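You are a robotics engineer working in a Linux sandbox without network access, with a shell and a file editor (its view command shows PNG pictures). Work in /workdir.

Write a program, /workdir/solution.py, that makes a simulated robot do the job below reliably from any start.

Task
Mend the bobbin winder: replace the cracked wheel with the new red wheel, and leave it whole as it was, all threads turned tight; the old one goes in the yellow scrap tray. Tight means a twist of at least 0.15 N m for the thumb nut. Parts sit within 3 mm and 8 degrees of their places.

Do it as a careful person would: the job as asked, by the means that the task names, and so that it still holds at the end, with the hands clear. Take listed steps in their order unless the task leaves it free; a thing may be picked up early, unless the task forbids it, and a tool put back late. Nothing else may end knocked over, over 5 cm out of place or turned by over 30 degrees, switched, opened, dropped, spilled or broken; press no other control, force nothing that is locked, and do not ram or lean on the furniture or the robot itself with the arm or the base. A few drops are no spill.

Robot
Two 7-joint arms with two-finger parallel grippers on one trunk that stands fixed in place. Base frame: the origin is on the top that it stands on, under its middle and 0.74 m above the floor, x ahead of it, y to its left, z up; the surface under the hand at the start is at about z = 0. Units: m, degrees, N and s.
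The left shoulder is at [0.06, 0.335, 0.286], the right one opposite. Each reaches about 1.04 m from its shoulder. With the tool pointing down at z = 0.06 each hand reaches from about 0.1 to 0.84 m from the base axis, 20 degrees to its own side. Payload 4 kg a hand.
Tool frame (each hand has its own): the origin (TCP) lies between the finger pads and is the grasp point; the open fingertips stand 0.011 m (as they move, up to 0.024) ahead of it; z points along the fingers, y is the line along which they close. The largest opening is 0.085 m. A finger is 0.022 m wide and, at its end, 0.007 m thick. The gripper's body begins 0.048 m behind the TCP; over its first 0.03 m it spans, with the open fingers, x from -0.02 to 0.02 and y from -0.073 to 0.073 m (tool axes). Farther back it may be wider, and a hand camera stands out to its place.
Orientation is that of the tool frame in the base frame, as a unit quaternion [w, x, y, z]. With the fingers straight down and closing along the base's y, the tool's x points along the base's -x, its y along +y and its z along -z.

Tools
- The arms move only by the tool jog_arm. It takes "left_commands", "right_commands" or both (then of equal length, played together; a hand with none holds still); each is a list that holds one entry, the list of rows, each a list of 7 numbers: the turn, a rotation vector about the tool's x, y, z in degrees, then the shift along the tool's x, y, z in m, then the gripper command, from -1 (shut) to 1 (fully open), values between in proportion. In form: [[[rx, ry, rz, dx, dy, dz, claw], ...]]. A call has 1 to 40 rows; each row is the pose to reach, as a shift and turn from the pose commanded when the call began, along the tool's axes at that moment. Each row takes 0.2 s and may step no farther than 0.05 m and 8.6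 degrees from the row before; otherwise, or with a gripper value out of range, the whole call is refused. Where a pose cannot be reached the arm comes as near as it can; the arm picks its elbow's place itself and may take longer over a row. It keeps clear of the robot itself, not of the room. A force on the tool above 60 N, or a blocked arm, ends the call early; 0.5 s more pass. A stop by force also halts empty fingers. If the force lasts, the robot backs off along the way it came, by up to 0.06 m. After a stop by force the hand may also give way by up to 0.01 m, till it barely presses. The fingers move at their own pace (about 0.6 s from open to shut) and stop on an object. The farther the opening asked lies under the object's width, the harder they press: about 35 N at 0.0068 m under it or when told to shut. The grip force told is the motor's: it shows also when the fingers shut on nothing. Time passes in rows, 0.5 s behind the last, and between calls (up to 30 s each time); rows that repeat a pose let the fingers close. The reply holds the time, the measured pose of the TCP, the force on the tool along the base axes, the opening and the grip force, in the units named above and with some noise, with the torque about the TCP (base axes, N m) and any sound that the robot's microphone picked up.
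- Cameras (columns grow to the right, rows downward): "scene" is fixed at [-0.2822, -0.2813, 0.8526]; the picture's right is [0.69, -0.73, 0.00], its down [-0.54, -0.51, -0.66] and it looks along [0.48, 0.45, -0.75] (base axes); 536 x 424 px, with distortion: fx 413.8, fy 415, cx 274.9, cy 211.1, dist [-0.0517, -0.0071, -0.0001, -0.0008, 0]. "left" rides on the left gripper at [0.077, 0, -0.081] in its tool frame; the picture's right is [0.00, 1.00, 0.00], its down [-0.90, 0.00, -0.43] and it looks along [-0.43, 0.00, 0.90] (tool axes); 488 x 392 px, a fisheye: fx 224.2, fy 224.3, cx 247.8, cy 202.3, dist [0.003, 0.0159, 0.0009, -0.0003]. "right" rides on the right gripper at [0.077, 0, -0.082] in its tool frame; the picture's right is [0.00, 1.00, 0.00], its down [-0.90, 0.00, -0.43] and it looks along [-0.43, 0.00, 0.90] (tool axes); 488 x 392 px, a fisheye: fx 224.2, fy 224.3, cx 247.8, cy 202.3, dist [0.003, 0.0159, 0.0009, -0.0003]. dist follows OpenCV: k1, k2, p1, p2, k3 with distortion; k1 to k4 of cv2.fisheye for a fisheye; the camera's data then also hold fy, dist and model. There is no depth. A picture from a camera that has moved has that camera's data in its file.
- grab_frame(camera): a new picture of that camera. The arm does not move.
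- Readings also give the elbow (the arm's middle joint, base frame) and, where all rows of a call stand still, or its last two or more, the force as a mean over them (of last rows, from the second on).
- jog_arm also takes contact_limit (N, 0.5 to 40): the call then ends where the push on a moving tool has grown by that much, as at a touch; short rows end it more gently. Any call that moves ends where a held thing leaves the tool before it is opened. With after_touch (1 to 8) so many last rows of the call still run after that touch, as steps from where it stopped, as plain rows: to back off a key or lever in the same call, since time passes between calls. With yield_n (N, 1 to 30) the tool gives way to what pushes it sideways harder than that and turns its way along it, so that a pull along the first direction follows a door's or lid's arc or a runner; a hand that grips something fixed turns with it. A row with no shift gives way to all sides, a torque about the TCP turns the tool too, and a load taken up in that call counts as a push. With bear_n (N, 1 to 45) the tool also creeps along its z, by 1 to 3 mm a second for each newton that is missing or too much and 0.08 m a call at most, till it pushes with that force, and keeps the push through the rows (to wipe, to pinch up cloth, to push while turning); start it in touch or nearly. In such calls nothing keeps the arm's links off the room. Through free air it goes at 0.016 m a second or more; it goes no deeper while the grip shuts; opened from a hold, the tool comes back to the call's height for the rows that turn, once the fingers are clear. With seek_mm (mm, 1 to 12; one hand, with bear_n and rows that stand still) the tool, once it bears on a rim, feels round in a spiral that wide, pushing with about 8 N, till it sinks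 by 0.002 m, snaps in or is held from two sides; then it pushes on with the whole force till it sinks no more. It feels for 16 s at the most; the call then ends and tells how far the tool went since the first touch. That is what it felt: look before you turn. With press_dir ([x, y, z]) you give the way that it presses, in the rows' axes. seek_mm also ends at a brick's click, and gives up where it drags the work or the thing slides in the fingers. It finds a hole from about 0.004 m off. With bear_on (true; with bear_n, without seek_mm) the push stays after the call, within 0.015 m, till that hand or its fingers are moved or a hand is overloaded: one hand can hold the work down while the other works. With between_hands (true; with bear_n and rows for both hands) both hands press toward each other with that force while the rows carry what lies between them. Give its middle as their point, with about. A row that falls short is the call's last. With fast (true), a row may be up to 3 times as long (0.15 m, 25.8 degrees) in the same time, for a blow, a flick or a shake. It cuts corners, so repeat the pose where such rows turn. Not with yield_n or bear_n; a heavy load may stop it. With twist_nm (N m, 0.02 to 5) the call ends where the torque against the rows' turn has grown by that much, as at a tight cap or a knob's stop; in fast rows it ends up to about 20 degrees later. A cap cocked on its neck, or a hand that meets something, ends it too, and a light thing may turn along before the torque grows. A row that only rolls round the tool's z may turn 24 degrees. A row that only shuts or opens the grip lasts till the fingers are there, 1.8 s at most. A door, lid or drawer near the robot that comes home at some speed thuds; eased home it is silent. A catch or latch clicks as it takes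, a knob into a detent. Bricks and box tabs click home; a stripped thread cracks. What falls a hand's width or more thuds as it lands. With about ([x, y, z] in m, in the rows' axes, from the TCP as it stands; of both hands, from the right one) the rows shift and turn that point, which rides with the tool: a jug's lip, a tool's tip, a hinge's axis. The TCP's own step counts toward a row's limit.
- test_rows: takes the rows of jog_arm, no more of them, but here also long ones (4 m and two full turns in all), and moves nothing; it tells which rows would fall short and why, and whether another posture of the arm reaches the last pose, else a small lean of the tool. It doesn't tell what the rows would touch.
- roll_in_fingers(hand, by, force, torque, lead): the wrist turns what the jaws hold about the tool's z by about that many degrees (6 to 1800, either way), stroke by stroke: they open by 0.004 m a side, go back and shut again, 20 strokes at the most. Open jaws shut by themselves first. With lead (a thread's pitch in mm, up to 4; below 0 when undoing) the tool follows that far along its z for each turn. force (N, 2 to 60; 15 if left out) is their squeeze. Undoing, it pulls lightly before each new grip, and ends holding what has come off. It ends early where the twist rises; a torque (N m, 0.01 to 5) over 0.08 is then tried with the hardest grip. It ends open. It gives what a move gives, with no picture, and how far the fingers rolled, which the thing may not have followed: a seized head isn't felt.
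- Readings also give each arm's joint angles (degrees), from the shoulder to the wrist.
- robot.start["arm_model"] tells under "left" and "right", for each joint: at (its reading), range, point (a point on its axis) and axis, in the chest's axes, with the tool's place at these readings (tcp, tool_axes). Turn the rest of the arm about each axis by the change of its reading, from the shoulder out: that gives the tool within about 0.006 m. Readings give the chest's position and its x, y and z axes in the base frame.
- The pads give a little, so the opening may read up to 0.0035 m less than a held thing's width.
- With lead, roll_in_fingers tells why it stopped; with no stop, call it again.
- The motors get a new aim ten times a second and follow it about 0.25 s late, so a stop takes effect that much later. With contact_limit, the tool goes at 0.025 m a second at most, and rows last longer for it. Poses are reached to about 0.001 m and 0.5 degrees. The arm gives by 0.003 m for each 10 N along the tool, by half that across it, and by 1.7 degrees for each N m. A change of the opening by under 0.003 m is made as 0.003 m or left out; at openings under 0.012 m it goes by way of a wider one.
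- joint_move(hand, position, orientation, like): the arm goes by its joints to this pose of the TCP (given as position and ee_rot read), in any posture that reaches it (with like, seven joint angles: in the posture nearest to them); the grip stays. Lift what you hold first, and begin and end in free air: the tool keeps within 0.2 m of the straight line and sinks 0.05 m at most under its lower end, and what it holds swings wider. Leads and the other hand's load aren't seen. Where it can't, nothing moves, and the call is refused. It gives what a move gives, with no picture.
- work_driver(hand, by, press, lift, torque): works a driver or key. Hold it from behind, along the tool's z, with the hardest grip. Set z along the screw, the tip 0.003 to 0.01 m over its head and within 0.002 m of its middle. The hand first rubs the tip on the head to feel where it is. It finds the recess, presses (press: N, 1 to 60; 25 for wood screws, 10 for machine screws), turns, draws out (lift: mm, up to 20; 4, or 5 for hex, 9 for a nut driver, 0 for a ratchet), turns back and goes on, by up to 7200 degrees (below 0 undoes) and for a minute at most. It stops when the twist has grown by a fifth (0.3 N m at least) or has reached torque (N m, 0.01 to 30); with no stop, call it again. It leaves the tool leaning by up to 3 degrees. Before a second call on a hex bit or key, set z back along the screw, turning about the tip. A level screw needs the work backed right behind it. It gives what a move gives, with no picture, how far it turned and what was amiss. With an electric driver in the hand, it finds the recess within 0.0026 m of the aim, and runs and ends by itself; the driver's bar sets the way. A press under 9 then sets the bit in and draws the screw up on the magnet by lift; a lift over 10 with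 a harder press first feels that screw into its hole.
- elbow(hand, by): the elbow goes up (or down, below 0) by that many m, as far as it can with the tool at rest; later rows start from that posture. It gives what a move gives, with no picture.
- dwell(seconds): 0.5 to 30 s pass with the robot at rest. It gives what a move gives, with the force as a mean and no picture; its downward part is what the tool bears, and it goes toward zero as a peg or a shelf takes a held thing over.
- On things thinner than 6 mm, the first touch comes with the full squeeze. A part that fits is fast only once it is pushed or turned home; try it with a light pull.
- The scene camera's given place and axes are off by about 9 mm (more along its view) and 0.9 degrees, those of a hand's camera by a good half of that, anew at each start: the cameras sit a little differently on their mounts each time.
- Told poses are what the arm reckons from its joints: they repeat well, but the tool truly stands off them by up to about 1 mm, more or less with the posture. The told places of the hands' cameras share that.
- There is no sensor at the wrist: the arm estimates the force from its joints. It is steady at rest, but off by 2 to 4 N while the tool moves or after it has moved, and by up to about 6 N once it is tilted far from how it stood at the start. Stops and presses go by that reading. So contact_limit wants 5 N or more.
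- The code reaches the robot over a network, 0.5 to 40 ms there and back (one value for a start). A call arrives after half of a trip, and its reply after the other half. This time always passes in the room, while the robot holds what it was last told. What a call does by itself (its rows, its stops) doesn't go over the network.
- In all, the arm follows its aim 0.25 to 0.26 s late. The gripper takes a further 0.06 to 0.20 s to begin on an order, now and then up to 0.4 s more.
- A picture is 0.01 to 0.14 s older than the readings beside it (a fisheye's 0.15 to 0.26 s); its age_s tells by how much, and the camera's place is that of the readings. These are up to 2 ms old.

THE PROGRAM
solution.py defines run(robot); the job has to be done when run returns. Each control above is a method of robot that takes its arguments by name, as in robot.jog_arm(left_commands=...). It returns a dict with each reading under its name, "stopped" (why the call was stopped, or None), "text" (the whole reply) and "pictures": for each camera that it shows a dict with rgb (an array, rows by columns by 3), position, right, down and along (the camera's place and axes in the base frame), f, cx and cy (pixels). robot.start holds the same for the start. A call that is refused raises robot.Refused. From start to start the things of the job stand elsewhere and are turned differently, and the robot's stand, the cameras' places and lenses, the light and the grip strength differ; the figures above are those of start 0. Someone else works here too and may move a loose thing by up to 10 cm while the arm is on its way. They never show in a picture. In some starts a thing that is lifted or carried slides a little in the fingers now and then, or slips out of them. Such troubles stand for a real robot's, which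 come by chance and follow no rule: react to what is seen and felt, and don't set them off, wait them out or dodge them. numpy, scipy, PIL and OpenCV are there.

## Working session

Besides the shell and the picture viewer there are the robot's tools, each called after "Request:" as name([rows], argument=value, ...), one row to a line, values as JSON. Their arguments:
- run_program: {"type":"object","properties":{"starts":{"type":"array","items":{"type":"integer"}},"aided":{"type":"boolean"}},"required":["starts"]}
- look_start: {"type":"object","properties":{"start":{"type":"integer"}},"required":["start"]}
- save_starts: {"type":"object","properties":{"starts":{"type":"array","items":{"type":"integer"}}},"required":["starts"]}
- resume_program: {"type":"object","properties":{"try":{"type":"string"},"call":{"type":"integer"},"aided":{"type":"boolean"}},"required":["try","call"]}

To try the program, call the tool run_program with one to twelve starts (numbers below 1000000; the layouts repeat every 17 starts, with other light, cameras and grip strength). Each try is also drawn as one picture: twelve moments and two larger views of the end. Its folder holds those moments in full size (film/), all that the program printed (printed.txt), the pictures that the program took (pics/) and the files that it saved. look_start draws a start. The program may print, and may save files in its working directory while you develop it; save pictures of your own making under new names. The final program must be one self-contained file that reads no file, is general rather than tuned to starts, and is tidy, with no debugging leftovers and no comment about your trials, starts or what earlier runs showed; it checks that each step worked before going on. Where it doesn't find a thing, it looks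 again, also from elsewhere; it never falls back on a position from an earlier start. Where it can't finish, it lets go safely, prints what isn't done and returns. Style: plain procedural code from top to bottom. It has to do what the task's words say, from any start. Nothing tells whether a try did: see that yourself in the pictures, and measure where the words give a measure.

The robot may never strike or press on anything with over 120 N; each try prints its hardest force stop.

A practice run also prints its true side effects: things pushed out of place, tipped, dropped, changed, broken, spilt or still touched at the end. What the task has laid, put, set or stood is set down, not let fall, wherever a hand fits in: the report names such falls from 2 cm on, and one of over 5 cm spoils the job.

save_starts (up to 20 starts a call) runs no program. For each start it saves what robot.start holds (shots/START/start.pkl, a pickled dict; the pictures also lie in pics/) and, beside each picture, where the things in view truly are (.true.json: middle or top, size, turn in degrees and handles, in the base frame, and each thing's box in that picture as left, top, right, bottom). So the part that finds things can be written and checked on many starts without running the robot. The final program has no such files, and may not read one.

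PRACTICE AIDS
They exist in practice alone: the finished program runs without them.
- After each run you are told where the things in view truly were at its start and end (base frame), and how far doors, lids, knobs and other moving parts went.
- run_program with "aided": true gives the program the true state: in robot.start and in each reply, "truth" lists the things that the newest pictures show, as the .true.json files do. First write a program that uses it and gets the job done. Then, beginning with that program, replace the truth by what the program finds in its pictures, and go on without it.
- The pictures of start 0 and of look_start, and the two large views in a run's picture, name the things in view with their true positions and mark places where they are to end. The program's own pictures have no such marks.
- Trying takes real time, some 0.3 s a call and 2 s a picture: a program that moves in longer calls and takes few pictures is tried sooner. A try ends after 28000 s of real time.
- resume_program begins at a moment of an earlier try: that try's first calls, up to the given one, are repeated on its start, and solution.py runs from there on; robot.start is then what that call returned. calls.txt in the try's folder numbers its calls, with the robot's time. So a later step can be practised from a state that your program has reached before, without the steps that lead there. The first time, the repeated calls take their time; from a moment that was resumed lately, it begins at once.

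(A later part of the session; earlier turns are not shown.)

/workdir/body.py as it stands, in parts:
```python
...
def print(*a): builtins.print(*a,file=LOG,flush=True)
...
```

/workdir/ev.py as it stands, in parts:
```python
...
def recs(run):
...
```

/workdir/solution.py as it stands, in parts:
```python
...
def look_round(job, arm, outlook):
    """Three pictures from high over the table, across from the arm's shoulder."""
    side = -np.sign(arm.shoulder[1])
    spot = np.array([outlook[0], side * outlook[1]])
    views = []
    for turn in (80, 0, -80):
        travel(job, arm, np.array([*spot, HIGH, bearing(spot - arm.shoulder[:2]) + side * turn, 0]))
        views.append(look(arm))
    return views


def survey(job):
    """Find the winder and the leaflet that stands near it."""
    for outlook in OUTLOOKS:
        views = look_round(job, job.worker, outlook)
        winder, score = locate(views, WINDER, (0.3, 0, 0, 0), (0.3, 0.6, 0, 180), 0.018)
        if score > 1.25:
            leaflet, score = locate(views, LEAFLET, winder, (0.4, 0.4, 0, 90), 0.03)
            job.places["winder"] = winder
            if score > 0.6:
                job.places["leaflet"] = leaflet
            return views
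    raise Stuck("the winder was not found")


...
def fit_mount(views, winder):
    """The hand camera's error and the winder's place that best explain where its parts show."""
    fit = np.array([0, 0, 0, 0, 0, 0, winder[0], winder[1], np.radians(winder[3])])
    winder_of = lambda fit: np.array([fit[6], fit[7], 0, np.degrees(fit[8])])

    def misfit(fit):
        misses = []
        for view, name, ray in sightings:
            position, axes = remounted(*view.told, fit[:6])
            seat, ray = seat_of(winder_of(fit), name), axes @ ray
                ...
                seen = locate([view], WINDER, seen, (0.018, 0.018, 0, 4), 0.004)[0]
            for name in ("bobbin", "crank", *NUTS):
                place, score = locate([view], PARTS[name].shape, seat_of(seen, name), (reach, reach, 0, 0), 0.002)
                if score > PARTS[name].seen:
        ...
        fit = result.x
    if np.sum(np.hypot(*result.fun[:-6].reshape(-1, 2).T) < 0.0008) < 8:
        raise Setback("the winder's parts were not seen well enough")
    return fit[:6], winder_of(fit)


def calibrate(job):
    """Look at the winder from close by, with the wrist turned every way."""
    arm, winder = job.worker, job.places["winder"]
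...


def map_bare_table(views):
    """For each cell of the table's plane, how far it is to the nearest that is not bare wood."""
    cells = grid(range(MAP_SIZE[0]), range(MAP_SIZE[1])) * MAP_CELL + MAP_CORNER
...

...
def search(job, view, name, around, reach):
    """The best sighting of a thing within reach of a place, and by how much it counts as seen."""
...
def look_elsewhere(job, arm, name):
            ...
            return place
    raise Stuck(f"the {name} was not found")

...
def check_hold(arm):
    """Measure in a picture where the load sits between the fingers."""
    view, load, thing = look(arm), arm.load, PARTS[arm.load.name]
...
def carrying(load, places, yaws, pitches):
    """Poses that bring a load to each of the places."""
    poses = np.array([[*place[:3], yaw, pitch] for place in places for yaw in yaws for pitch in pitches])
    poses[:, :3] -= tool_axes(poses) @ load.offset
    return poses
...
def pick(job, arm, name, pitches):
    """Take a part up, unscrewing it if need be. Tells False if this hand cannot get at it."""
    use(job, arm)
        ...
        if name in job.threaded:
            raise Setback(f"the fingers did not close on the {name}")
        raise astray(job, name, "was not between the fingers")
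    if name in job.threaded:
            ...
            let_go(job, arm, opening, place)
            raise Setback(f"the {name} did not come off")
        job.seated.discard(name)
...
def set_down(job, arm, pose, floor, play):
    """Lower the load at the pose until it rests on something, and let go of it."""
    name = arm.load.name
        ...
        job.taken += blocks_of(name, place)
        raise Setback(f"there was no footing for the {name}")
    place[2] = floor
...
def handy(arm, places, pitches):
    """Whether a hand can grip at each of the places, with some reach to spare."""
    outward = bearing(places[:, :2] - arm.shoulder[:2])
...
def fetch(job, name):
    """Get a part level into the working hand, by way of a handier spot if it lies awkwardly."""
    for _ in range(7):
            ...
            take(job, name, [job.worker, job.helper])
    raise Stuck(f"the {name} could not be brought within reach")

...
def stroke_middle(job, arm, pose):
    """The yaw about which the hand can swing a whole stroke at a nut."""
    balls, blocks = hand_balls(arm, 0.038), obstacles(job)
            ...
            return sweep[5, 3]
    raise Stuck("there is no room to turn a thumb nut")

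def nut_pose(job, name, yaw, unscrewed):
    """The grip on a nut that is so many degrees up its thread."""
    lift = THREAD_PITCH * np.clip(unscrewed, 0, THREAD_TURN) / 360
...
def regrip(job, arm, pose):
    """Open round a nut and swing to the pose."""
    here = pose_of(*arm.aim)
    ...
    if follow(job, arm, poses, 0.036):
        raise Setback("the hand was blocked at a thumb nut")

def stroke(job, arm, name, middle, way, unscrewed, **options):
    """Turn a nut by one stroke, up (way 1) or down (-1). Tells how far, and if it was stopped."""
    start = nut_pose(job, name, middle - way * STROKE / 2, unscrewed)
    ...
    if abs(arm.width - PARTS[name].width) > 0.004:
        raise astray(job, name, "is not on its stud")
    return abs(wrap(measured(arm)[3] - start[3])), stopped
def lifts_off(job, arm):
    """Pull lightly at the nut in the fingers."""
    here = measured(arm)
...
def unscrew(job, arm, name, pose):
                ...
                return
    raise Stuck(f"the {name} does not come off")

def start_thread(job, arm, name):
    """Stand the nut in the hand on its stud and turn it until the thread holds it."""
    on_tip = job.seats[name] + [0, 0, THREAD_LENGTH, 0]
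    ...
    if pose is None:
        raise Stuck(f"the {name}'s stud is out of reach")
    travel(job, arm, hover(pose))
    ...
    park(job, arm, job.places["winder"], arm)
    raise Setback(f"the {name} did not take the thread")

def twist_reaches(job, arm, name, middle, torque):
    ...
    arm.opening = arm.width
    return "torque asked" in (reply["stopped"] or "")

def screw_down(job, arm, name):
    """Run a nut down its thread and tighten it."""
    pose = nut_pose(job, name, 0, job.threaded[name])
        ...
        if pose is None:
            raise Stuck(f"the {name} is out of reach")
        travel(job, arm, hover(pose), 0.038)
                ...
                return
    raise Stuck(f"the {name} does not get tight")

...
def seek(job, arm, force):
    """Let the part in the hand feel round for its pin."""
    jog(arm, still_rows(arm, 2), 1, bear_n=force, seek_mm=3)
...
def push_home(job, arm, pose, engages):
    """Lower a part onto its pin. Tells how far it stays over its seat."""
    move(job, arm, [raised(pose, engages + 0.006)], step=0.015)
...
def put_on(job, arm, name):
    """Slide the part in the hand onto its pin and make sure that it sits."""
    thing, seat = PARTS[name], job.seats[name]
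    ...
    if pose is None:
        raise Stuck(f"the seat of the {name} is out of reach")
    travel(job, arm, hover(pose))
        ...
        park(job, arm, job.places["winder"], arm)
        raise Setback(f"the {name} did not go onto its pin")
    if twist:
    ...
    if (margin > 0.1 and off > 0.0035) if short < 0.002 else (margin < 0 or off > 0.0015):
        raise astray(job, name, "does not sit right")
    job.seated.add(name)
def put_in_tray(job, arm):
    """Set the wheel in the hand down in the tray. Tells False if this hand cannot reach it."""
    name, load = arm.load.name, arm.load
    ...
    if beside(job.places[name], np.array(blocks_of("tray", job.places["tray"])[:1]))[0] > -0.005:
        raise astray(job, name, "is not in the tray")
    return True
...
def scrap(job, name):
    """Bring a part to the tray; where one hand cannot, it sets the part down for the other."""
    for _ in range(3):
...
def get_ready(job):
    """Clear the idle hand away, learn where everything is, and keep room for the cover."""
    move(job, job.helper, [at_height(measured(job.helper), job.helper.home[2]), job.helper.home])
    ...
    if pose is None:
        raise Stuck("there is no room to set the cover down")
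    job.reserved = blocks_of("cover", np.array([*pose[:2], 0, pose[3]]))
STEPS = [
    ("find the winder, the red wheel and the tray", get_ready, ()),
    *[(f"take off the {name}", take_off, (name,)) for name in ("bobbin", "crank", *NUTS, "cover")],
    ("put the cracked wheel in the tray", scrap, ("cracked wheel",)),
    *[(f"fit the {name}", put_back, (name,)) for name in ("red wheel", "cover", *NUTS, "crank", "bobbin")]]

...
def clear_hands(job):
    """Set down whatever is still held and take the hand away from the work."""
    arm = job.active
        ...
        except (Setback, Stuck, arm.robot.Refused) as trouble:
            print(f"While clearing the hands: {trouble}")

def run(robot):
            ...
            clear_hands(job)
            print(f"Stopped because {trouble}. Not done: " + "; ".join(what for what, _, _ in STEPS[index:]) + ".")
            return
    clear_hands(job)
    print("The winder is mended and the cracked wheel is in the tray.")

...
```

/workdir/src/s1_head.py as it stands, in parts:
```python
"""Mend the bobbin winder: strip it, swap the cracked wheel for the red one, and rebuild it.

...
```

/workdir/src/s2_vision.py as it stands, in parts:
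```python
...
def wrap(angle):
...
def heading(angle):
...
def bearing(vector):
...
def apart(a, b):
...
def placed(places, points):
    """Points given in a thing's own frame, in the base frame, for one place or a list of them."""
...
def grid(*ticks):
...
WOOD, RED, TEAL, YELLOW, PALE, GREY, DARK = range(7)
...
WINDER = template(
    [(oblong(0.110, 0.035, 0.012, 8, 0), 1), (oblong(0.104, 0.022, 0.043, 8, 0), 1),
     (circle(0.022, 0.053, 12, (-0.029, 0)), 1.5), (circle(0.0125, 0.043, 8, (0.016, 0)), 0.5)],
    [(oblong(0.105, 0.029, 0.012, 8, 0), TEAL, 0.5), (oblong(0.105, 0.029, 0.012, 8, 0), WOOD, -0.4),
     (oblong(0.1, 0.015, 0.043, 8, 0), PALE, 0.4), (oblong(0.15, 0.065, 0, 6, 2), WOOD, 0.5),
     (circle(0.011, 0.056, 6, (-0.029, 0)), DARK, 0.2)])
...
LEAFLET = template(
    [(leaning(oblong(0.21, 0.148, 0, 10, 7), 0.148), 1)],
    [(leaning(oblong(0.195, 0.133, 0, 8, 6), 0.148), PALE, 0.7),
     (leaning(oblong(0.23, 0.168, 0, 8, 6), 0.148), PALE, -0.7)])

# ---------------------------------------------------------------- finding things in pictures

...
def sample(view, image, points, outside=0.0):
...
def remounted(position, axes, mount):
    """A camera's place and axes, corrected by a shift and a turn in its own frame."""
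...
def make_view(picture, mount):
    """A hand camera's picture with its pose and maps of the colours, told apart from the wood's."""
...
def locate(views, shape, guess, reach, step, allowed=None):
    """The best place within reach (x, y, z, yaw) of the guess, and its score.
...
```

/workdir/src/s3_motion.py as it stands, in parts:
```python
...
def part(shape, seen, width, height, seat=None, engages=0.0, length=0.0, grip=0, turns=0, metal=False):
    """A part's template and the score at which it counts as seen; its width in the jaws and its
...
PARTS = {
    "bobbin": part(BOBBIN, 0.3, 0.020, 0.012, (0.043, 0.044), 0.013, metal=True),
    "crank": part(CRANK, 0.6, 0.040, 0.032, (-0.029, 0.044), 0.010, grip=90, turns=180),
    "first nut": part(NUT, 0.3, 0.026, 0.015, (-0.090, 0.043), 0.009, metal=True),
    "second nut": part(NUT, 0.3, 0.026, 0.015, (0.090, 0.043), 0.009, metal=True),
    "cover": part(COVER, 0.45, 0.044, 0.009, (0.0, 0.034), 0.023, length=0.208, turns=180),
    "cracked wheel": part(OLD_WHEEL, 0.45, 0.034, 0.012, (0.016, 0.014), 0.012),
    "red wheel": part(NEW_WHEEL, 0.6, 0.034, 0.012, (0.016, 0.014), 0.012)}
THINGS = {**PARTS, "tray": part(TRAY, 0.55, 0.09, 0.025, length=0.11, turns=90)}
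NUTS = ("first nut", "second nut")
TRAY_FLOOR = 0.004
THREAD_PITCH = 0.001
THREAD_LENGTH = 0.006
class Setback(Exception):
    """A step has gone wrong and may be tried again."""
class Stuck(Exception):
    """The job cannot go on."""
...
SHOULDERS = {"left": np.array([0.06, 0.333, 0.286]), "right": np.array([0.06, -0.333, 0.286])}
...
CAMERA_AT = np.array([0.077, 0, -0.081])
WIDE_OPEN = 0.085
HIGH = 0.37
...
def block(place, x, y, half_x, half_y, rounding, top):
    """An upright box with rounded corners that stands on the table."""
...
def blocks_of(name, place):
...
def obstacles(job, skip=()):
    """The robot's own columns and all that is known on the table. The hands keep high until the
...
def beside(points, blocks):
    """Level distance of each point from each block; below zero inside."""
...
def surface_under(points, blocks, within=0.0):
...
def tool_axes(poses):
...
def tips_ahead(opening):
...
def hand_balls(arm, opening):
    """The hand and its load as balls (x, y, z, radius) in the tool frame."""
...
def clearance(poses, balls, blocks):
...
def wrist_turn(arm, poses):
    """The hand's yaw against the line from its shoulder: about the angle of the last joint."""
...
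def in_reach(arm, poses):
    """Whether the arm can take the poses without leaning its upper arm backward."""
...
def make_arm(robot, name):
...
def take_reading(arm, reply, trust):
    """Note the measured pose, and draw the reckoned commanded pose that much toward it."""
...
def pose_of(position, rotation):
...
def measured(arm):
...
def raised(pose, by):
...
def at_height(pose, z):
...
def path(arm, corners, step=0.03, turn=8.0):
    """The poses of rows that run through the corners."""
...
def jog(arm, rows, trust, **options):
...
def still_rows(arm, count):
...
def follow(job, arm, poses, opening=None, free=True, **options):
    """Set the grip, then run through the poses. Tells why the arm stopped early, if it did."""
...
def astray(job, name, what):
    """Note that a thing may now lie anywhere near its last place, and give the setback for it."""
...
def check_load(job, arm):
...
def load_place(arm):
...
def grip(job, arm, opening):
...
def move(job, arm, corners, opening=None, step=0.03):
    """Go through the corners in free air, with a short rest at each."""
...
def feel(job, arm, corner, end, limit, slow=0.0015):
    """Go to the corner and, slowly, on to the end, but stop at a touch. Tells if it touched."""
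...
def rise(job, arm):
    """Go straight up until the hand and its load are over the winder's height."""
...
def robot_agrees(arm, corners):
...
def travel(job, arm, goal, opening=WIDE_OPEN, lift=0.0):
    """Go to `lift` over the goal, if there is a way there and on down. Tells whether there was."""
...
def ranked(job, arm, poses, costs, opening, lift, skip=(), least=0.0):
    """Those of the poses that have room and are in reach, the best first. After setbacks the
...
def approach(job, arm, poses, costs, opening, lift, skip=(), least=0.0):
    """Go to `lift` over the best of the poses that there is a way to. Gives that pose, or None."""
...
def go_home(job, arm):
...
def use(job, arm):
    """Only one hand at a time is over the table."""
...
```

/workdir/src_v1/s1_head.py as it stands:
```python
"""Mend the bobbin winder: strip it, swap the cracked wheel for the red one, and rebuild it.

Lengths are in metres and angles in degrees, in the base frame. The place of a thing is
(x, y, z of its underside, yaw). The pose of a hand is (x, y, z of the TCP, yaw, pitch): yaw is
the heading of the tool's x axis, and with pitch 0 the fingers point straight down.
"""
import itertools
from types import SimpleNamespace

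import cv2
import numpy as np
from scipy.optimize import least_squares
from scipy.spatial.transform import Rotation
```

```bash
cd /workdir; cat > src/s4_job.py <<'E'
# ---------------------------------------------------------------- getting to know the table

OUTLOOKS = [(0.27, 0.15), (0.38, 0.03), (0.2, 0.08)]
MAP_CORNER, MAP_CELL, MAP_SIZE = np.array([-0.2, -0.7]), 0.004, (225, 350)
ALL_YAWS = np.arange(0, 360, 15)


def look(arm):
    return make_view(arm.robot.grab_frame(camera=arm.name)["pictures"][arm.name], arm.mount)


def look_round(job, arm, outlook):
    """Three pictures from high over the table, across from the arm's shoulder."""
    side = -np.sign(arm.shoulder[1])
    spot = np.array([outlook[0], side * outlook[1]])
    views = []
    for turn in (80, 0, -80):
        travel(job, arm, np.array([*spot, HIGH, bearing(spot - arm.shoulder[:2]) + side * turn, 0]))
        views.append(look(arm))
    return views


def look_at(job, arm, place, way):
    """A picture of a place from close by and a little to one side, as far as the arm gets there."""
    ticks = np.arange(-0.28, 0.29, 0.04)
    poses = grid(place[0] + ticks, place[1] + ticks, [0.13, 0.16, 0.19], ALL_YAWS[::2], [-25, 0, 25])
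    axes = tool_axes(poses)
    cameras = poses[:, :3] + axes @ CAMERA_AT
    x, y, z = np.einsum("ij,ijk->ki", [*place[:2], 0] - cameras, axes)
    misplaced = np.linalg.norm(cameras - [*(place[:2] + 0.08 * heading(way)), 0.23], axis=1)
    costs = 30 * misplaced + 10 * np.arctan2(x, z) ** 2 + 3 * np.arctan2(y, z) ** 2
    approach(job, arm, poses, costs, WIDE_OPEN, 0, least=0.015)
    return look(arm)


def survey(job):
    """Find the winder and the leaflet that stands near it."""
    for outlook in OUTLOOKS:
        views = look_round(job, job.worker, outlook)
        winder, score = locate(views, WINDER, (0.3, 0, 0, 0), (0.3, 0.6, 0, 180), 0.018)
        if score > 1.25:
            leaflet, score = locate(views, LEAFLET, winder, (0.4, 0.4, 0, 90), 0.03)
            job.places["winder"] = winder
            if score > 0.6:
                job.places["leaflet"] = leaflet
            return views
    raise Stuck("the winder was not found")


def seat_of(winder, name):
    along, z = PARTS[name].seat
    return np.array([*placed(winder, [[along, 0, z]])[0], winder[3]])


def fit_mount(views, winder):
    """The hand camera's error and the winder's place that best explain where its parts show."""
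    fit = np.array([0, 0, 0, 0, 0, 0, winder[0], winder[1], np.radians(winder[3])])
    winder_of = lambda fit: np.array([fit[6], fit[7], 0, np.degrees(fit[8])])

    def misfit(fit):
        misses = []
        for view, name, ray in sightings:
            position, axes = remounted(*view.told, fit[:6])
            seat, ray = seat_of(winder_of(fit), name), axes @ ray
            drop = seat[2] + 0.012 - position[2]
            misses.append((position + ray * drop / ray[2])[:2] - seat[:2])
        return np.concatenate([*misses, fit[:6] * [0.02, 0.02, 0.01, 0.01, 0.01, 0.01]])

    for reach in (0.004, 0.004, 0.002):
        sightings = []
        for view in views:
            view.position, view.axes = remounted(*view.told, fit[:6])
            seen = winder_of(fit)
            if not fit[:6].any():
                seen = locate([view], WINDER, seen, (0.03, 0.03, 0.03, 5), 0.006)[0]
            for name in ("bobbin", "crank", *NUTS):
                place, score = locate([view], PARTS[name].shape, seat_of(seen, name), (reach, reach, 0, 0), 0.002)
                if score > PARTS[name].seen:
                    sightings.append((view, name, (place[:3] + [0, 0, 0.012] - view.position) @ view.axes))
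        result = least_squares(misfit, fit, loss="cauchy", f_scale=0.0005)
        fit = result.x
    if np.sum(np.hypot(*result.fun[:-6].reshape(-1, 2).T) < 0.0008) < 8:
        raise Setback("the winder's parts were not seen well enough")
    return fit[:6], winder_of(fit)


def calibrate(job):
    """Look at the winder from close by, with the wrist turned every way."""
    arm, winder = job.worker, job.places["winder"]
    lengthwise = winder[3] + 180 * (abs(wrist_turn(arm, np.array([*winder, 0]))) > 90)
    side = np.sign(wrist_turn(arm, measured(arm))) or 1
    views = []
    for along, turn in ((-0.05, 90 * side), (0.05, 90 * side), (0, 0), (0.02, -90 * side)):
        changes = np.arange(-60, 61, 15)
        poses = np.array([[*placed(winder, [[along, 0, 0.125]])[0], lengthwise + turn + change, 0]
                          for change in changes])
        if approach(job, arm, poses, abs(changes) / 15, WIDE_OPEN, 0, least=0.005) is not None:
            views.append(look(arm))
    arm.mount, job.places["winder"] = fit_mount(views, winder)
    arm.calibrated = True


def map_bare_table(views):
    """For each cell of the table's plane, how far it is to the nearest that is not bare wood."""
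    cells = grid(range(MAP_SIZE[0]), range(MAP_SIZE[1])) * MAP_CELL + MAP_CORNER
    cells = np.pad(cells, ((0, 0), (0, 1))).reshape(*MAP_SIZE, 3)
    wood = [cv2.medianBlur(sample(view, view.colours[WOOD], cells), 3) > 0.5 for view in views]
    return MAP_CELL * cv2.distanceTransform(np.uint8(np.any(wood, axis=0)), cv2.DIST_L2, 5)


def bare_room(job, points):
    cells = np.clip(np.round((points[..., :2] - MAP_CORNER) / MAP_CELL).astype(int), 0, np.array(MAP_SIZE) - 1)
    return job.bare[cells[..., 0], cells[..., 1]]


# ---------------------------------------------------------------- keeping track of loose things

def search_table(job, views, name, around, reach):
    """The best sighting of a thing on the table near a place, and by how much it counts as seen."""
    thing, blocks = THINGS[name], obstacles(job, [name])
    place, score = locate(views, thing.on_table, (*around[:2], 0, 0), (reach, reach, 0, thing.turns),
                          thing.width / 5, lambda places: surface_under(places, blocks) == 0)
    return place, score - thing.seen_on_table


def search_heaps(job, views, name, around, reach):
    """The same for a thing that has come to lie on or against another."""
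    thing, blocks = THINGS[name], obstacles(job, [name, "leaflet"])
    blocks = blocks[(blocks[:, 6] < 0.1) & (beside(around, blocks) < 1.5 * reach + thing.shape.radius)]
    if not len(blocks):
        return around, -1.0

    def supported(places):
        points = placed(places, np.vstack([0.5 * thing.rim, thing.rim]))
        lowest = surface_under(points[:, :len(thing.rim)], blocks).min(axis=1)
        highest = surface_under(points, blocks, 0.011).max(axis=1)
        return (highest > 0) & (places[:, 2] > lowest - 0.004) & (places[:, 2] < highest + 0.004)

    place, score = locate(views, thing.shape, (*around[:2], 0.03, 0), (reach, reach, 0.03, thing.turns),
                          thing.width / 5, supported)
    place[2] = max(0, place[2])
    return place, score - thing.seen - 0.08


def hunt(job, name):
    """Look for a thing from all round its last place, then from high over the whole table."""
    if not job.active.load:
        use(job, job.worker)
    arm, last = job.active, job.places[name]
    best = last, -1.0
    for outlook in (None, None, *OUTLOOKS):
        around = search_table(job, look_round(job, arm, outlook), name, last, 0.45)[0] if outlook else last
        views = [look_at(job, arm, around, way) for way in job.chance.uniform(0, 120) + np.array([0, 120, 240])]
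        sightings = [search(job, views, name, around, 0.13) for search in (search_table, search_heaps)]
        best = max(best, *sightings, key=lambda sighting: sighting[1])
        if best[1] > 0:
            break
    if best[1] < -0.15:
        raise Stuck(f"the {name} was not found")
    job.places[name] = best[0]


def find(job, arm, name):
    """Look for a thing from over its last place, to make sure that it is still there."""
    last = job.places[name]
    place, margin = search_table(job, [look(arm)], name, last, 0.03)
    turned = wrap(2 * (place[3] - last[3])) / 2 if THINGS[name].length else 0
    if margin <= 0 or abs(turned) > 8 or apart(place, last) > (0.01 if arm.calibrated else 0.016):
        raise astray(job, name, "is not where it was")
    if arm.calibrated:
        job.places[name] = np.array([*place[:3], last[3] + turned]) if THINGS[name].length else place


def sight(view, name, place, reach):
    """The best sighting of a part very near a place and at its height, and its margin."""
    thing = PARTS[name]
    turn = thing.turns and np.degrees(reach / thing.shape.radius)
    place, score = locate([view], thing.shape, place, (reach, reach, 0, turn), 0.002)
    return place, score - thing.seen


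def check_hold(arm):
    """Measure in a picture where the load sits between the fingers."""
    view, load, thing = look(arm), arm.load, PARTS[arm.load.name]
    upright = arm.rotation.as_matrix() * [1, -1, -1]
    view.position, view.axes = (view.position - arm.position) @ upright, upright.T @ view.axes
    guess = np.array([*(load.offset * [1, -1, -1]), load.turn])
    turn = 2 if thing.length else thing.turns and 15
    place, score = locate([view], thing.shape, guess, (0.009, 0.0005, 0, turn), 0.001)
    lower, lower_score = locate([view], thing.shape, guess - [0, 0, 0.003, 0], (0.009, 0.0005, 0.003, turn), 0.0015)
    if lower_score > score + 0.06:
        place, score = lower, lower_score
    if score > 0.6 * thing.seen:
        load.offset, load.turn = place[:3] * [1, -1, -1], place[3]


# ---------------------------------------------------------------- picking up and setting down

ALL_PITCHES = (0, -8, 8, -16, 16, -24, 24, -32, 32)
TIP_GAP = 0.0025
CARRY_LIFT, SEAT_LIFT, LOOK_LIFT = 0.035, 0.05, 0.064


def grip_poses(place, width, yaws, pitches, shifts=(0,)):
    """Poses with the fingertips just over the underside of a part, shifted off its middle."""
    poses = grid([place[0]], [place[1]], [place[2] + TIP_GAP], yaws, pitches, shifts)
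    poses, shifts, lean = poses[:, :5], poses[:, 5], np.sin(np.radians(poses[:, 4]))
    poses[:, :2] += (shifts + 0.008 * lean)[:, None] * heading(poses[:, 3])
    poses[:, 2] += 0.009 * abs(lean)
    poses[:, :3] -= tips_ahead(width) * tool_axes(poses)[..., 2]
    return poses


def carrying(load, places, yaws, pitches):
    """Poses that bring a load to each of the places."""
    angles = grid(yaws, pitches)
    poses = np.hstack([np.repeat(np.array(places)[:, :3], len(angles), axis=0), np.tile(angles, (len(places), 1))])
    poses[:, :3] -= tool_axes(poses) @ load.offset
    return poses


def approach_grip(job, arm, name, pitches, opening):
    """Go over the best grip on a part. Gives its pose, or None."""
    thing, place = PARTS[name], job.places[name]
    yaws, shares = place[3] - job.turns[name] + ALL_YAWS, np.array([0, -0.2, 0.2, -0.4, 0.4])
    if name in job.seated:
        pitches, shares = [0], shares[:1]
    if thing.length or (name in job.seated and name not in NUTS):
        yaws = yaws[0] + np.array([0, 180])
    poses = grip_poses(place, thing.width, yaws, pitches, shares * thing.shape.radius)
    costs = 2 * np.resize(abs(shares), len(poses))
    if thing.turns and name not in job.seated:
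        costs += abs(wrap(poses[:, 3] - yaws[0])) / 15
    return approach(job, arm, poses, costs, opening, SEAT_LIFT if name in job.seated else LOOK_LIFT, [name], -0.002)


def close_on(job, arm, name, pose, opening):
    """Feel down round a part and grip it."""
    move(job, arm, [raised(pose, 0.025)])
    for _ in range(2):
        if arm.position[2] > pose[2] + 0.003:
            feel(job, arm, at_height(pose, min(arm.position[2], pose[2] + 0.003)), pose, 8)
    if pose[2] + 0.003 < arm.position[2] < pose[2] + 0.006:
        move(job, arm, [raised(measured(arm), 0.001)])
    if arm.position[2] < pose[2] + 0.007:
        grip(job, arm, 0)
    if arm.opening or abs(arm.width - PARTS[name].width) > 0.004:
        grip(job, arm, opening)
        if name in job.threaded:
            raise Setback(f"the fingers did not close on the {name}")
        raise astray(job, name, "was not between the fingers")


def pick(job, arm, name, pitches):
    """Take a part up, unscrewing it if need be. Tells False if this hand cannot get at it."""
    use(job, arm)
    thing, planned = PARTS[name], job.places[name]
    opening = thing.width + (0.012 if name in job.threaded else 0.016 if arm.calibrated else 0.02)
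    pose = approach_grip(job, arm, name, pitches, opening)
    if pose is None:
        return False
    if name not in job.seated | job.lost:
        find(job, arm, name)
    place = job.places[name]
    pose[:2] += place[:2] - planned[:2]
    pose[3] += place[3] - planned[3] if thing.length else 0
    close_on(job, arm, name, pose, opening)
    if name in job.threaded:
        unscrew(job, arm, name, pose)
    else:
        hold(job, arm, name, place, pose[4])
        pull_free(job, arm, place, opening)
    job.seated.discard(name)
    move(job, arm, [raised(pose, CARRY_LIFT + arm.load.droop)], step=0.012)
    return True


def hold(job, arm, name, place, pitch):
    """Note that the hand now has the part that was at the place, centred by the jaws. A part
    that lay on or against another may sit askew, with one side drooping."""
    thing = PARTS[name]
    del job.places[name]
    offset = arm.rotation.inv().apply(place[:3] - arm.position) * [1, 0, 1]
    turn = wrap(place[3] - measured(arm)[3])
    askew = name in job.lost and (place[2] > 0.002 or beside(placed(place, thing.rim), obstacles(job)).min() < 0.002)
    arm.load = SimpleNamespace(name=name, offset=offset, turn=180 * round(turn / 180) if thing.length else turn,
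                               pitch=pitch, askew=askew, droop=0.005 + askew * (0.005 + thing.length / 10))
    job.lost.discard(name)


def pull_free(job, arm, place, opening):
    """Ease a part off its pin, if it may be on one."""
    name, here = arm.load.name, measured(arm)
    if name in job.seated or arm.load.askew:
        if feel(job, arm, here, raised(here, PARTS[name].engages + 0.003), 16, 0.003):
            feel(job, arm, here, here, 8)
            let_go(job, arm, opening, place)
            raise Setback(f"the {name} did not come off") if name in job.seated else astray(job, name, "is caught")


def let_go(job, arm, opening, place):
    job.places[arm.load.name], arm.load = place, None
    grip(job, arm, opening)


def take(job, name, ways):
    """Pick a part up in the first of the ways (arm, pitches) that can. Tells whether one could."""
    if name in job.lost:
        hunt(job, name)
    return any(pick(job, arm, name, pitches) for arm, pitches in ways)


def set_down(job, arm, pose, floor, play):
    """Lower the load at the pose until it rests on something, and let go of it."""
    name, leeway = arm.load.name, arm.load.droop + 0.004
    for _ in range(3):
        touched = feel(job, arm, at_height(pose, min(arm.position[2], pose[2] + leeway)), raised(pose, -0.008), 6)
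        if arm.position[2] < pose[2] + leeway:
            break
    place = load_place(arm)
    if not touched or arm.position[2] > pose[2] + leeway:
        job.taken += blocks_of(name, place)
        raise Setback(f"there was no footing for the {name}")
    place[2] = floor
    let_go(job, arm, PARTS[name].width + play, place)
    move(job, arm, [raised(pose, SEAT_LIFT)], step=0.015)


def handy(arm, places, pitches):
    """Whether a hand can grip at each of the places, with some reach to spare."""
    outward = bearing(places[:, :2] - arm.shoulder[:2])
    poses = np.zeros((len(pitches), 2, len(places), 5))
    poses[..., :2] = places[:, :2] + np.array([-0.01, 0.01])[:, None, None] * heading(outward)
    poses[..., 2], poses[..., 3], poses[..., 4] = 0.026, outward, np.array(pitches)[:, None, None]
    return (in_reach(arm, poses) & in_reach(arm, raised(poses, LOOK_LIFT))).all(axis=1).any(axis=0)


def parking_poses(job, arm, load, near, taker):
    """Poses that set a load on bare table, near a place and in the taker's reach, and their costs."""
    thing, winder = PARTS[load.name], job.places["winder"]
    ticks = np.arange(-0.36, 0.361, 0.015)
    places = grid(winder[0] + ticks, winder[1] + ticks, [0], winder[3] + (ALL_YAWS if thing.length else np.zeros(1)))
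    places = places[(bare_room(job, places) > thing.width / 2 + 0.015) & handy(arm, places, [load.pitch, -load.pitch])
                    & handy(taker, places, [0] if taker is job.worker else [0, -16, 16])]
    rims, blocks = placed(places, thing.rim), np.vstack([obstacles(job), *job.taken, *job.reserved])
    room = np.minimum(bare_room(job, rims), beside(rims, blocks).min(axis=-1)).min(axis=-1)
    places, room = places[room > 0.015], room[room > 0.015]
    costs = 8 * np.hypot(*(places[:, :2] - near[:2]).T) - 80 * np.minimum(room, 0.04)
    if taker is not arm:
        costs += 30 * np.maximum(0, 0.2 - np.hypot(*(places[:, :2] - job.helper.shoulder[:2]).T))
    poses = carrying(load, places, [0] if thing.length else ALL_YAWS, [load.pitch])
    if thing.length:
        poses[:, 3] = places[:, 3] - load.turn
        poses[:, :3] = places[:, :3] - tool_axes(poses) @ load.offset
    turns = abs(wrist_turn(arm, poses) - wrist_turn(arm, measured(arm)))
    return poses, np.repeat(costs, 1 if thing.length else len(ALL_YAWS)) + turns / 200


def park(job, arm, near, taker):
    load = arm.load
    poses, costs = parking_poses(job, arm, load, near, taker)
    pose = approach(job, arm, poses, costs, PARTS[load.name].width + 0.016, CARRY_LIFT + load.droop, least=0.008)
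    if pose is None:
        raise Setback(f"there is no room to set the {load.name} down")
    set_down(job, arm, pose, 0, 0.014)


def fetch(job, name):
    """Get a part level into the working hand, by way of a handier spot if it lies awkwardly."""
    for _ in range(7):
        arm = job.active
        if arm.load and arm is job.worker and not arm.load.pitch and not arm.load.askew:
            return
        if arm.load:
            park(job, arm, job.places["winder"], job.worker)
        elif not take(job, name, [(job.worker, [0]), (job.worker, ALL_PITCHES), (job.helper, ALL_PITCHES)]):
            break
    raise Setback(f"the {name} could not be brought within reach")


# ---------------------------------------------------------------- the thumb nuts

STROKE = 150
THREAD_TURN = 360 * THREAD_LENGTH / THREAD_PITCH


def stroke_middle(job, arm, pose):
    """The yaw about which the hand can swing a whole stroke at a nut."""
    balls, blocks = hand_balls(arm, 0.038), obstacles(job)
    outward = pose[3] - wrist_turn(arm, pose)
    sweeps = [grid(*pose[:3, None], outward + offset + np.linspace(-0.5, 0.5, 11) * (STROKE + 10), [0])
              for offset in (0, -20, 20, -40, 40, -60, 60)]
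    sweeps.sort(key=lambda sweep: -min(0.025, clearance(sweep, balls[balls[:, 3] > 0.02], blocks).min()))
    for sweep in sweeps:
        if robot_agrees(arm, [sweep[0], sweep[-1]]):
            return sweep[5, 3]
    raise Setback("there is no room to turn a thumb nut")


def nut_pose(job, name, yaw, unscrewed):
    """The grip on a nut that is so many degrees up its thread."""
    lift = THREAD_PITCH * np.clip(unscrewed, 0, THREAD_TURN) / 360
    return raised(grip_poses(job.seats[name], PARTS[name].width, [yaw], [0])[0], lift)


def regrip(job, arm, pose):
    """Open round a nut and swing to the pose."""
    here = pose_of(*arm.aim)
    centred = np.array([*pose[:3], here[3], 0])
    poses = np.vstack([path(arm, [here, centred], 0.003), path(arm, [centred, pose], turn=16)])
    if follow(job, arm, poses, 0.036):
        raise Setback("the hand was blocked at a thumb nut")


def stroke(job, arm, name, middle, way, unscrewed, **options):
    """Turn a nut by one stroke, up (way 1) or down (-1). Tells how far, and if it was stopped."""
    start = nut_pose(job, name, middle - way * STROKE / 2, unscrewed)
    end = nut_pose(job, name, middle + way * STROKE / 2, unscrewed + way * STROKE)
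    regrip(job, arm, start)
    stopped = follow(job, arm, np.vstack([start, path(arm, [start, end], turn=16)]), 0, free=False, **options)
    if abs(arm.width - PARTS[name].width) > 0.004:
        raise astray(job, name, "is not on its stud")
    return abs(wrap(measured(arm)[3] - start[3])), stopped


def lifts_off(job, arm):
    """Pull lightly at the nut in the fingers."""
    here = measured(arm)
    feel(job, arm, here, raised(here, 0.011), 7)
    return arm.position[2] > here[2] + 0.005


def unscrew(job, arm, name, pose):
    """Undo a nut until it comes off its stud. Leaves the pose's yaw as the hand then stands."""
    middle = stroke_middle(job, arm, pose)
    limit = job.threaded[name] + 2 * THREAD_TURN
    while job.threaded[name] < limit:
        job.threaded[name] += stroke(job, arm, name, middle, 1, job.threaded[name])[0]
        if job.threaded[name] > THREAD_TURN + STROKE / 2:
            resting = arm.position[2]
            if lifts_off(job, arm):
                hold(job, arm, name, job.seats[name] + [0, 0, THREAD_LENGTH + arm.position[2] - resting, 0], 0)
                del job.threaded[name]
                return
    raise Stuck(f"the {name} does not come off")


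def start_thread(job, arm, name):
    """Stand the nut in the hand on its stud and turn it until the thread holds it."""
    on_tip = job.seats[name] + [0, 0, THREAD_LENGTH, 0]
    pose = approach(job, arm, carrying(arm.load, [on_tip], ALL_YAWS, [0]), 0, PARTS[name].width, SEAT_LIFT)
    if pose is None:
        raise Setback(f"the {name}'s stud is out of reach")
    middle = stroke_middle(job, arm, pose)
    yaws = middle + np.linspace(0.5, -0.5, 20) * STROKE
    for attempt in range(3):
        move(job, arm, [raised(carrying(arm.load, [on_tip], yaws[:1], [0])[0], SEAT_LIFT)])
        check_hold(arm)
        pose = carrying(arm.load, [on_tip], yaws[:1], [0])[0]
        move(job, arm, [raised(pose, 0.012)], step=0.015)
        feel(job, arm, raised(pose, 0.006), raised(pose, -0.005), 5, 0.001)
        if attempt or arm.position[2] > pose[2] + 0.0012:
            seek(job, arm, 5)
        follow(job, arm, carrying(arm.load, [load_place(arm)], yaws[1:], [0]), free=False, bear_n=4)
        if not lifts_off(job, arm):
            let_go(job, arm, 0.036, job.seats[name])
            job.threaded[name] = THREAD_TURN - STROKE
            job.seated.add(name)
            return
        rise(job, arm)
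    park(job, arm, job.places["winder"], arm)
    raise Setback(f"the {name} did not take the thread")


def twist_reaches(job, arm, name, middle, torque):
    regrip(job, arm, nut_pose(job, name, middle + STROKE / 4, 0))
    reply = arm.robot.roll_in_fingers(hand=arm.name, by=60, force=25, torque=torque, lead=1000 * THREAD_PITCH)
    take_reading(arm, reply, 1)
    arm.opening = arm.width
    return "torque asked" in (reply["stopped"] or "")


def tighten(job, arm, name, middle):
    """If a nut has come down on the cover, draw it up hard. Tells whether it then is tight."""
    if not twist_reaches(job, arm, name, middle, 0.18):
        return False
    twist_reaches(job, arm, name, middle, 0.32)
    return twist_reaches(job, arm, name, middle, 0.19)


def screw_down(job, arm, name):
    """Run a nut down its thread and tighten it."""
    if np.linalg.norm(arm.position - nut_pose(job, name, 0, job.threaded[name])[:3]) > 0.012:
        pose = approach_grip(job, arm, name, [0], 0.038)
        if pose is None:
            raise Setback(f"the {name} is out of reach")
        feel(job, arm, raised(pose, 0.008), raised(pose, 0.006), 8)
    middle = stroke_middle(job, arm, measured(arm))
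    while job.threaded[name] > -THREAD_TURN / 2:
        turned, stopped = stroke(job, arm, name, middle, -1, job.threaded[name], twist_nm=0.2)
        job.threaded[name] -= turned
        nearly_down = job.threaded[name] < (2 * STROKE if stopped else -2 * STROKE)
        if nearly_down and tighten(job, arm, name, middle):
            job.threaded[name] = 0
            move(job, arm, [raised(measured(arm), SEAT_LIFT)], step=0.015)
            return
    raise Stuck(f"the {name} does not get tight")


# ---------------------------------------------------------------- the steps of the job

def seek(job, arm, force):
    """Let the part in the hand feel round for its pin."""
    jog(arm, still_rows(arm, 2), 1, bear_n=force, seek_mm=3)
    check_load(job, arm)


def push_home(job, arm, pose, engages):
    """Lower a part onto its pin. Tells how far it stays over its seat."""
    move(job, arm, [raised(pose, engages + 0.006)], step=0.015)
    here = pose
    for attempt in range(3):
        start = at_height(here, min(arm.position[2], pose[2] + engages + 0.003))
        feel(job, arm, start, at_height(here, pose[2] - 0.004), 6, 0.002)
        if arm.position[2] > pose[2] + 0.002 and attempt < 2:
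            before = arm.position[2]
            seek(job, arm, 7)
            if attempt and arm.position[2] > before - 0.001:
                break
        if arm.position[2] < pose[2] + 0.002:
            break
        here = measured(arm)
    return arm.position[2] - pose[2]


def put_on(job, arm, name):
    """Slide the part in the hand onto its pin and make sure that it sits."""
    thing, seat = PARTS[name], job.seats[name]
    if thing.turns:
        changes = np.array([0] if thing.length else [0, -60, 60, -120, 120, 180])
        yaws, costs = seat[3] - arm.load.turn + changes, abs(changes) / 10
    else:
        yaws, costs = seat[3] + np.array([0, 180]), 0
    pose = approach(job, arm, carrying(arm.load, [seat], yaws, [0]), costs, thing.width, SEAT_LIFT, least=-np.inf)
    if pose is None:
        park(job, arm, job.places["winder"], arm)
        raise Setback(f"the seat of the {name} is out of reach")
    facing = pose[3] + arm.load.turn
    for twist in (0, 20, -20) if name == "crank" else (0, 0, 0):
        check_hold(arm)
        yaw = facing - arm.load.turn if thing.turns else pose[3]
        pose = carrying(arm.load, [seat], [yaw + twist], [0])[0]
        short = push_home(job, arm, pose, thing.engages)
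        if short < min(0.006, thing.engages - 0.005):
            break
        feel(job, arm, measured(arm), at_height(measured(arm), pose[2] + thing.engages + 0.004), 16, 0.003)
        move(job, arm, [raised(pose, SEAT_LIFT)], step=0.015)
    else:
        park(job, arm, job.places["winder"], arm)
        raise Setback(f"the {name} did not go onto its pin")
    if twist:
        follow(job, arm, carrying(arm.load, [load_place(arm)], yaw + twist * np.linspace(0.8, 0, 5), [0]), free=False)
    let_go(job, arm, thing.width + 0.014, np.array([*seat[:3], facing]))
    move(job, arm, [raised(pose, SEAT_LIFT)], step=0.015)
    place, margin = sight(look(arm), name, job.places[name], 0.006)
    off = apart(place, seat)
    if (margin > 0.1 and off > 0.0035) if short < 0.002 else (margin < 0 or off > 0.0015):
        raise astray(job, name, "does not sit right")
    job.seated.add(name)


def in_tray(job, name):
    return beside(job.places[name], blocks_of("tray", job.places["tray"])[:1])[0] < -0.01


def put_in_tray(job, arm):
    """Set the wheel in the hand down in the tray. Tells False if this hand cannot reach it."""
    load, planned = arm.load, job.places["tray"]
    places = placed(planned, grid([0, -0.012, 0.012, -0.022, 0.022], [0, -0.012, 0.012], [TRAY_FLOOR]))
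    poses = carrying(load, places, ALL_YAWS, load.pitch + np.array([0, -7, 7, -14, 14, -21, 21]))
    poses[:, 2] += 0.017 * abs(np.sin(np.radians(poses[:, 4] - load.pitch)))
    room = clearance(poses, hand_balls(arm, 0.044), blocks_of("tray", planned)[1:])
    poses, room = poses[room > 0.004], room[room > 0.004]
    costs = abs(poses[:, 4] - load.pitch) / 10 - 200 * np.minimum(room, 0.014)
    pose = approach(job, arm, poses, costs, 0.044, 0.045, ["tray"], 0.008)
    if pose is None:
        return False
    find(job, arm, "tray")
    pose[:2] += job.places["tray"][:2] - planned[:2]
    set_down(job, arm, pose, TRAY_FLOOR, 0.009)
    find(job, arm, "tray")
    if not in_tray(job, load.name):
        raise astray(job, load.name, "is not in the tray")
    return True


def take_off(job, name):
    fetch(job, name)
    if name == "cover":
        job.reserved = []
    park(job, job.worker, job.places["winder"], job.worker)


def scrap(job, name):
    """Bring a part to the tray; where one hand cannot, it sets the part down for the other."""
    for _ in range(4):
        arms = [job.worker, job.helper] if job.active is job.worker else [job.helper, job.worker]
        if "tray" in job.lost:
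            hunt(job, "tray")
            job.lost.discard("tray")
        if not job.active.load and not take(job, name, [(arm, ALL_PITCHES) for arm in arms]):
            if in_tray(job, name):
                return
            break
        if put_in_tray(job, job.active):
            return
        taker = job.helper if job.active is job.worker else job.worker
        park(job, job.active, job.places["tray"], taker)
        job.taken += blocks_of(name, job.places[name])
        use(job, taker)
    raise Setback(f"neither hand can bring the {name} to the tray")


def put_back(job, name):
    if name not in job.threaded:
        fetch(job, name)
        (start_thread if name in NUTS else put_on)(job, job.worker, name)
    if name in NUTS:
        screw_down(job, job.worker, name)


def get_ready(job):
    """Clear the idle hand away, learn where everything is, and keep room for the cover."""
    move(job, job.helper, [at_height(measured(job.helper), job.helper.home[2]), job.helper.home])
    move(job, job.worker, [at_height(measured(job.worker), HIGH)])
    surveyor, views = job.worker, survey(job)
    spans = [apart(seat_of(job.places["winder"], name), surveyor.shoulder) for name in NUTS]
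    if min(spans) < 0.25 or max(spans) > 0.71:
        job.worker, job.helper = job.helper, job.worker
        use(job, job.worker)
    calibrate(job)
    winder = job.places["winder"]
    job.seats = {name: seat_of(winder, name) for name in PARTS}
    job.seated = set(PARTS) - {"red wheel"}
    job.places.update({name: job.seats[name] for name in job.seated})
    for view in views:
        view.position, view.axes = remounted(*view.told, surveyor.mount)
    if "leaflet" in job.places:
        job.places["leaflet"] = locate(views, LEAFLET, job.places["leaflet"], (0.03, 0.03, 0, 4), 0.008)[0]
        job.taken = [block(job.places["leaflet"], 0, 0.3, 0.215, 0.2, 0, 0)]
    job.bare = map_bare_table(views)
    for name in ("tray", "red wheel"):
        job.places[name], margin = search_table(job, views, name, winder, 0.45)
        if margin <= 0:
            hunt(job, name)
    cover = SimpleNamespace(name="cover", offset=np.array([0, 0, 0.025]), turn=0, pitch=0)
    poses = ranked(job, job.worker, *parking_poses(job, job.worker, cover, winder, job.worker), 0.06, LOOK_LIFT, least=0.008)
    if not len(poses):
        raise Stuck("there is no room to set the cover down")
    job.reserved = blocks_of("cover", np.array([*poses[0, :2], 0, poses[0, 3]]))


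STEPS = [
    ("find the winder, the red wheel and the tray", get_ready, ()),
    *[(f"take off the {name}", take_off, (name,)) for name in ("bobbin", "crank", *NUTS, "cover")],
    ("put the cracked wheel in the tray", scrap, ("cracked wheel",)),
    *[(f"fit the {name}", put_back, (name,)) for name in ("red wheel", "cover", *NUTS, "crank", "bobbin")]]


def free_hand(job, arm):
    """After a setback, open fingers that have shut on nothing and lift the hand off the work."""
    if not arm.load and not arm.opening:
        grip(job, arm, min(WIDE_OPEN, arm.width + 0.012))
    rise(job, arm)


def persist(job, step, arguments):
    for job.setbacks in range(10):
        try:
            if job.setbacks:
                free_hand(job, job.active)
            return step(job, *arguments)
        except Setback as setback:
            trouble = setback
    raise Stuck(str(trouble))


def clear_hands(job):
    """Set down whatever is still held and take the hand away from the work."""
    arm = job.active
    for action in (lambda: free_hand(job, arm),
                   lambda: arm.load and park(job, arm, job.places["winder"], arm),
                   lambda: go_home(job, arm)):
        try:
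            action()
        except (Setback, arm.robot.Refused) as trouble:
            print(f"While clearing the hands: {trouble}")


def run(robot):
    worker, helper = sorted((make_arm(robot, name) for name in SHOULDERS), key=lambda arm: abs(arm.position[1]))
    outward = np.sign(helper.shoulder[1])
    helper.home = np.array([0.315, 0.585 * outward, 0.4, 45 * outward, 0])
    worker.home = np.array([*worker.position[:2], HIGH, bearing(worker.position - worker.shoulder), 0])
    job = SimpleNamespace(
        worker=worker, helper=helper, active=worker, places={}, seats={}, seated=set(), lost=set(),
        turns={name: thing.grip for name, thing in PARTS.items()}, threaded={name: 0 for name in NUTS},
        taken=[], reserved=[], bare=None, setbacks=0, chance=np.random.default_rng(0))
    for index, (_, step, arguments) in enumerate(STEPS):
        try:
            persist(job, step, arguments)
        except (Stuck, robot.Refused) as trouble:
            clear_hands(job)
            print(f"Stopped because {trouble}. Not done: " + "; ".join(what for what, _, _ in STEPS[index:]) + ".")
            return
    clear_hands(job)
    print("The winder is mended and the cracked wheel is in the tray.")
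E
grep -n "job.turns\|thing.grip" src_v1/s4_job.py src/s4_job.py
```

```text
src_v1/s4_job.py:221:        yaws, pitches = ALL_YAWS if name in NUTS else place[3] + thing.grip + np.array([0, 180]), [0]
src_v1/s4_job.py:223:        yaws = place[3] - job.turns[name] + (np.array([0, 180]) if thing.length else ALL_YAWS)
src_v1/s4_job.py:265:        job.turns[name] = arm.load.turn
src_v1/s4_job.py:683:        turns={name: thing.grip for name, thing in PARTS.items()}, threaded={name: 0 for name in NUTS},
src/s4_job.py:225:    yaws, shares = place[3] - job.turns[name] + ALL_YAWS, np.array([0, -0.2, 0.2, -0.4, 0.4])
src/s4_job.py:707:        turns={name: thing.grip for name, thing in PARTS.items()}, threaded={name: 0 for name in NUTS},
```

```bash
cd /workdir; python3 - <<'E'
p='src/s4_job.py'; s=open(p).read()
def rep(a,b):
    global s
    assert s.count(a)==1,(s.count(a),a); s=s.replace(a,b)
rep('''    job.seated.discard(name)
    move(job, arm, [raised(pose, CARRY_LIFT + arm.load.droop)], step=0.012)
''','''    if name in job.seated:
        job.seated.remove(name)
        job.turns[name] = arm.load.turn
    move(job, arm, [at_height(pose_of(*arm.aim), pose[2] + CARRY_LIFT + arm.load.droop)], step=0.012)
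''')
rep('''"""Undo a nut until it comes off its stud. Leaves the pose's yaw as the hand then stands."""''','''"""Undo a nut until it comes off its stud."""''')
rep('least=-np.inf','least=-0.005')
rep("winder[3] + (ALL_YAWS if thing.length else np.zeros(1)))","winder[3] + ALL_YAWS)")
rep('''    poses = carrying(load, places, [0] if thing.length else ALL_YAWS, [load.pitch])
    if thing.length:
        poses[:, 3] = places[:, 3] - load.turn
        poses[:, :3] = places[:, :3] - tool_axes(poses) @ load.offset
    turns = abs(wrist_turn(arm, poses) - wrist_turn(arm, measured(arm)))
    return poses, np.repeat(costs, 1 if thing.length else len(ALL_YAWS)) + turns / 200
''','''    poses = np.column_stack([places - [0, 0, 0, load.turn], np.full(len(places), load.pitch)])
    poses[:, :3] -= tool_axes(poses) @ load.offset
    return poses, costs + abs(wrist_turn(arm, poses) - wrist_turn(arm, measured(arm))) / 200
''')
rep('''    angles = grid(yaws, pitches)
    poses = np.hstack([np.repeat(np.array(places)[:, :3], len(angles), axis=0), np.tile(angles, (len(places), 1))])
''','''    poses = np.array([[*place[:3], yaw, pitch] for place in places for yaw in yaws for pitch in pitches])
''')
open(p,'w').write(s)
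E
cat > t10.py <<'E'
from ev import *
ims=[]
for run in ('011_start4','011_start8','011_start14','011_start10'):
    b=np.load(f'runs/{run}/bare.npy').astype(np.float32); R=pickle.load(open(f'runs/{run}/recs.pkl','rb')); w=[x for x in R if 'uses' in x][-1]['uses'][-1]['places']['winder']
    U=np.arange(-0.7,0.7,0.004); V=np.arange(0.55,-0.4,-0.004)
    P=placed(w,grid(V,U,[0])[:,[1,0,2]]).reshape(len(V),len(U),3)
    r=bare_room(NS(bare=b),P); im=np.uint8(np.clip(r/0.05,0,1)*155+100*(r>0)); ims.append(im)
    print(run, 'v range at u=0.25', V[r[:,np.argmin(abs(U-0.25))]>0][[0,-1]], V[r[:,np.argmin(abs(U+0.1))]>0][[0,-1]])
cv2.imwrite('v/b.png',cv2.resize(np.vstack([np.hstack(ims[:2]),np.hstack(ims[2:])]),None,fx=1.5,fy=1.5))
E
python3 t10.py
```

```text
011_start4 v range at u=0.25 [ 0.286 -0.33 ] [ 0.166 -0.278]
011_start8 v range at u=0.25 [ 0.206 -0.374] [ 0.542 -0.362]
011_start14 v range at u=0.25 [ 0.422 -0.246] [ 0.206 -0.242]
011_start10 v range at u=0.25 [ 0.234 -0.398] [ 0.55  -0.238]
```

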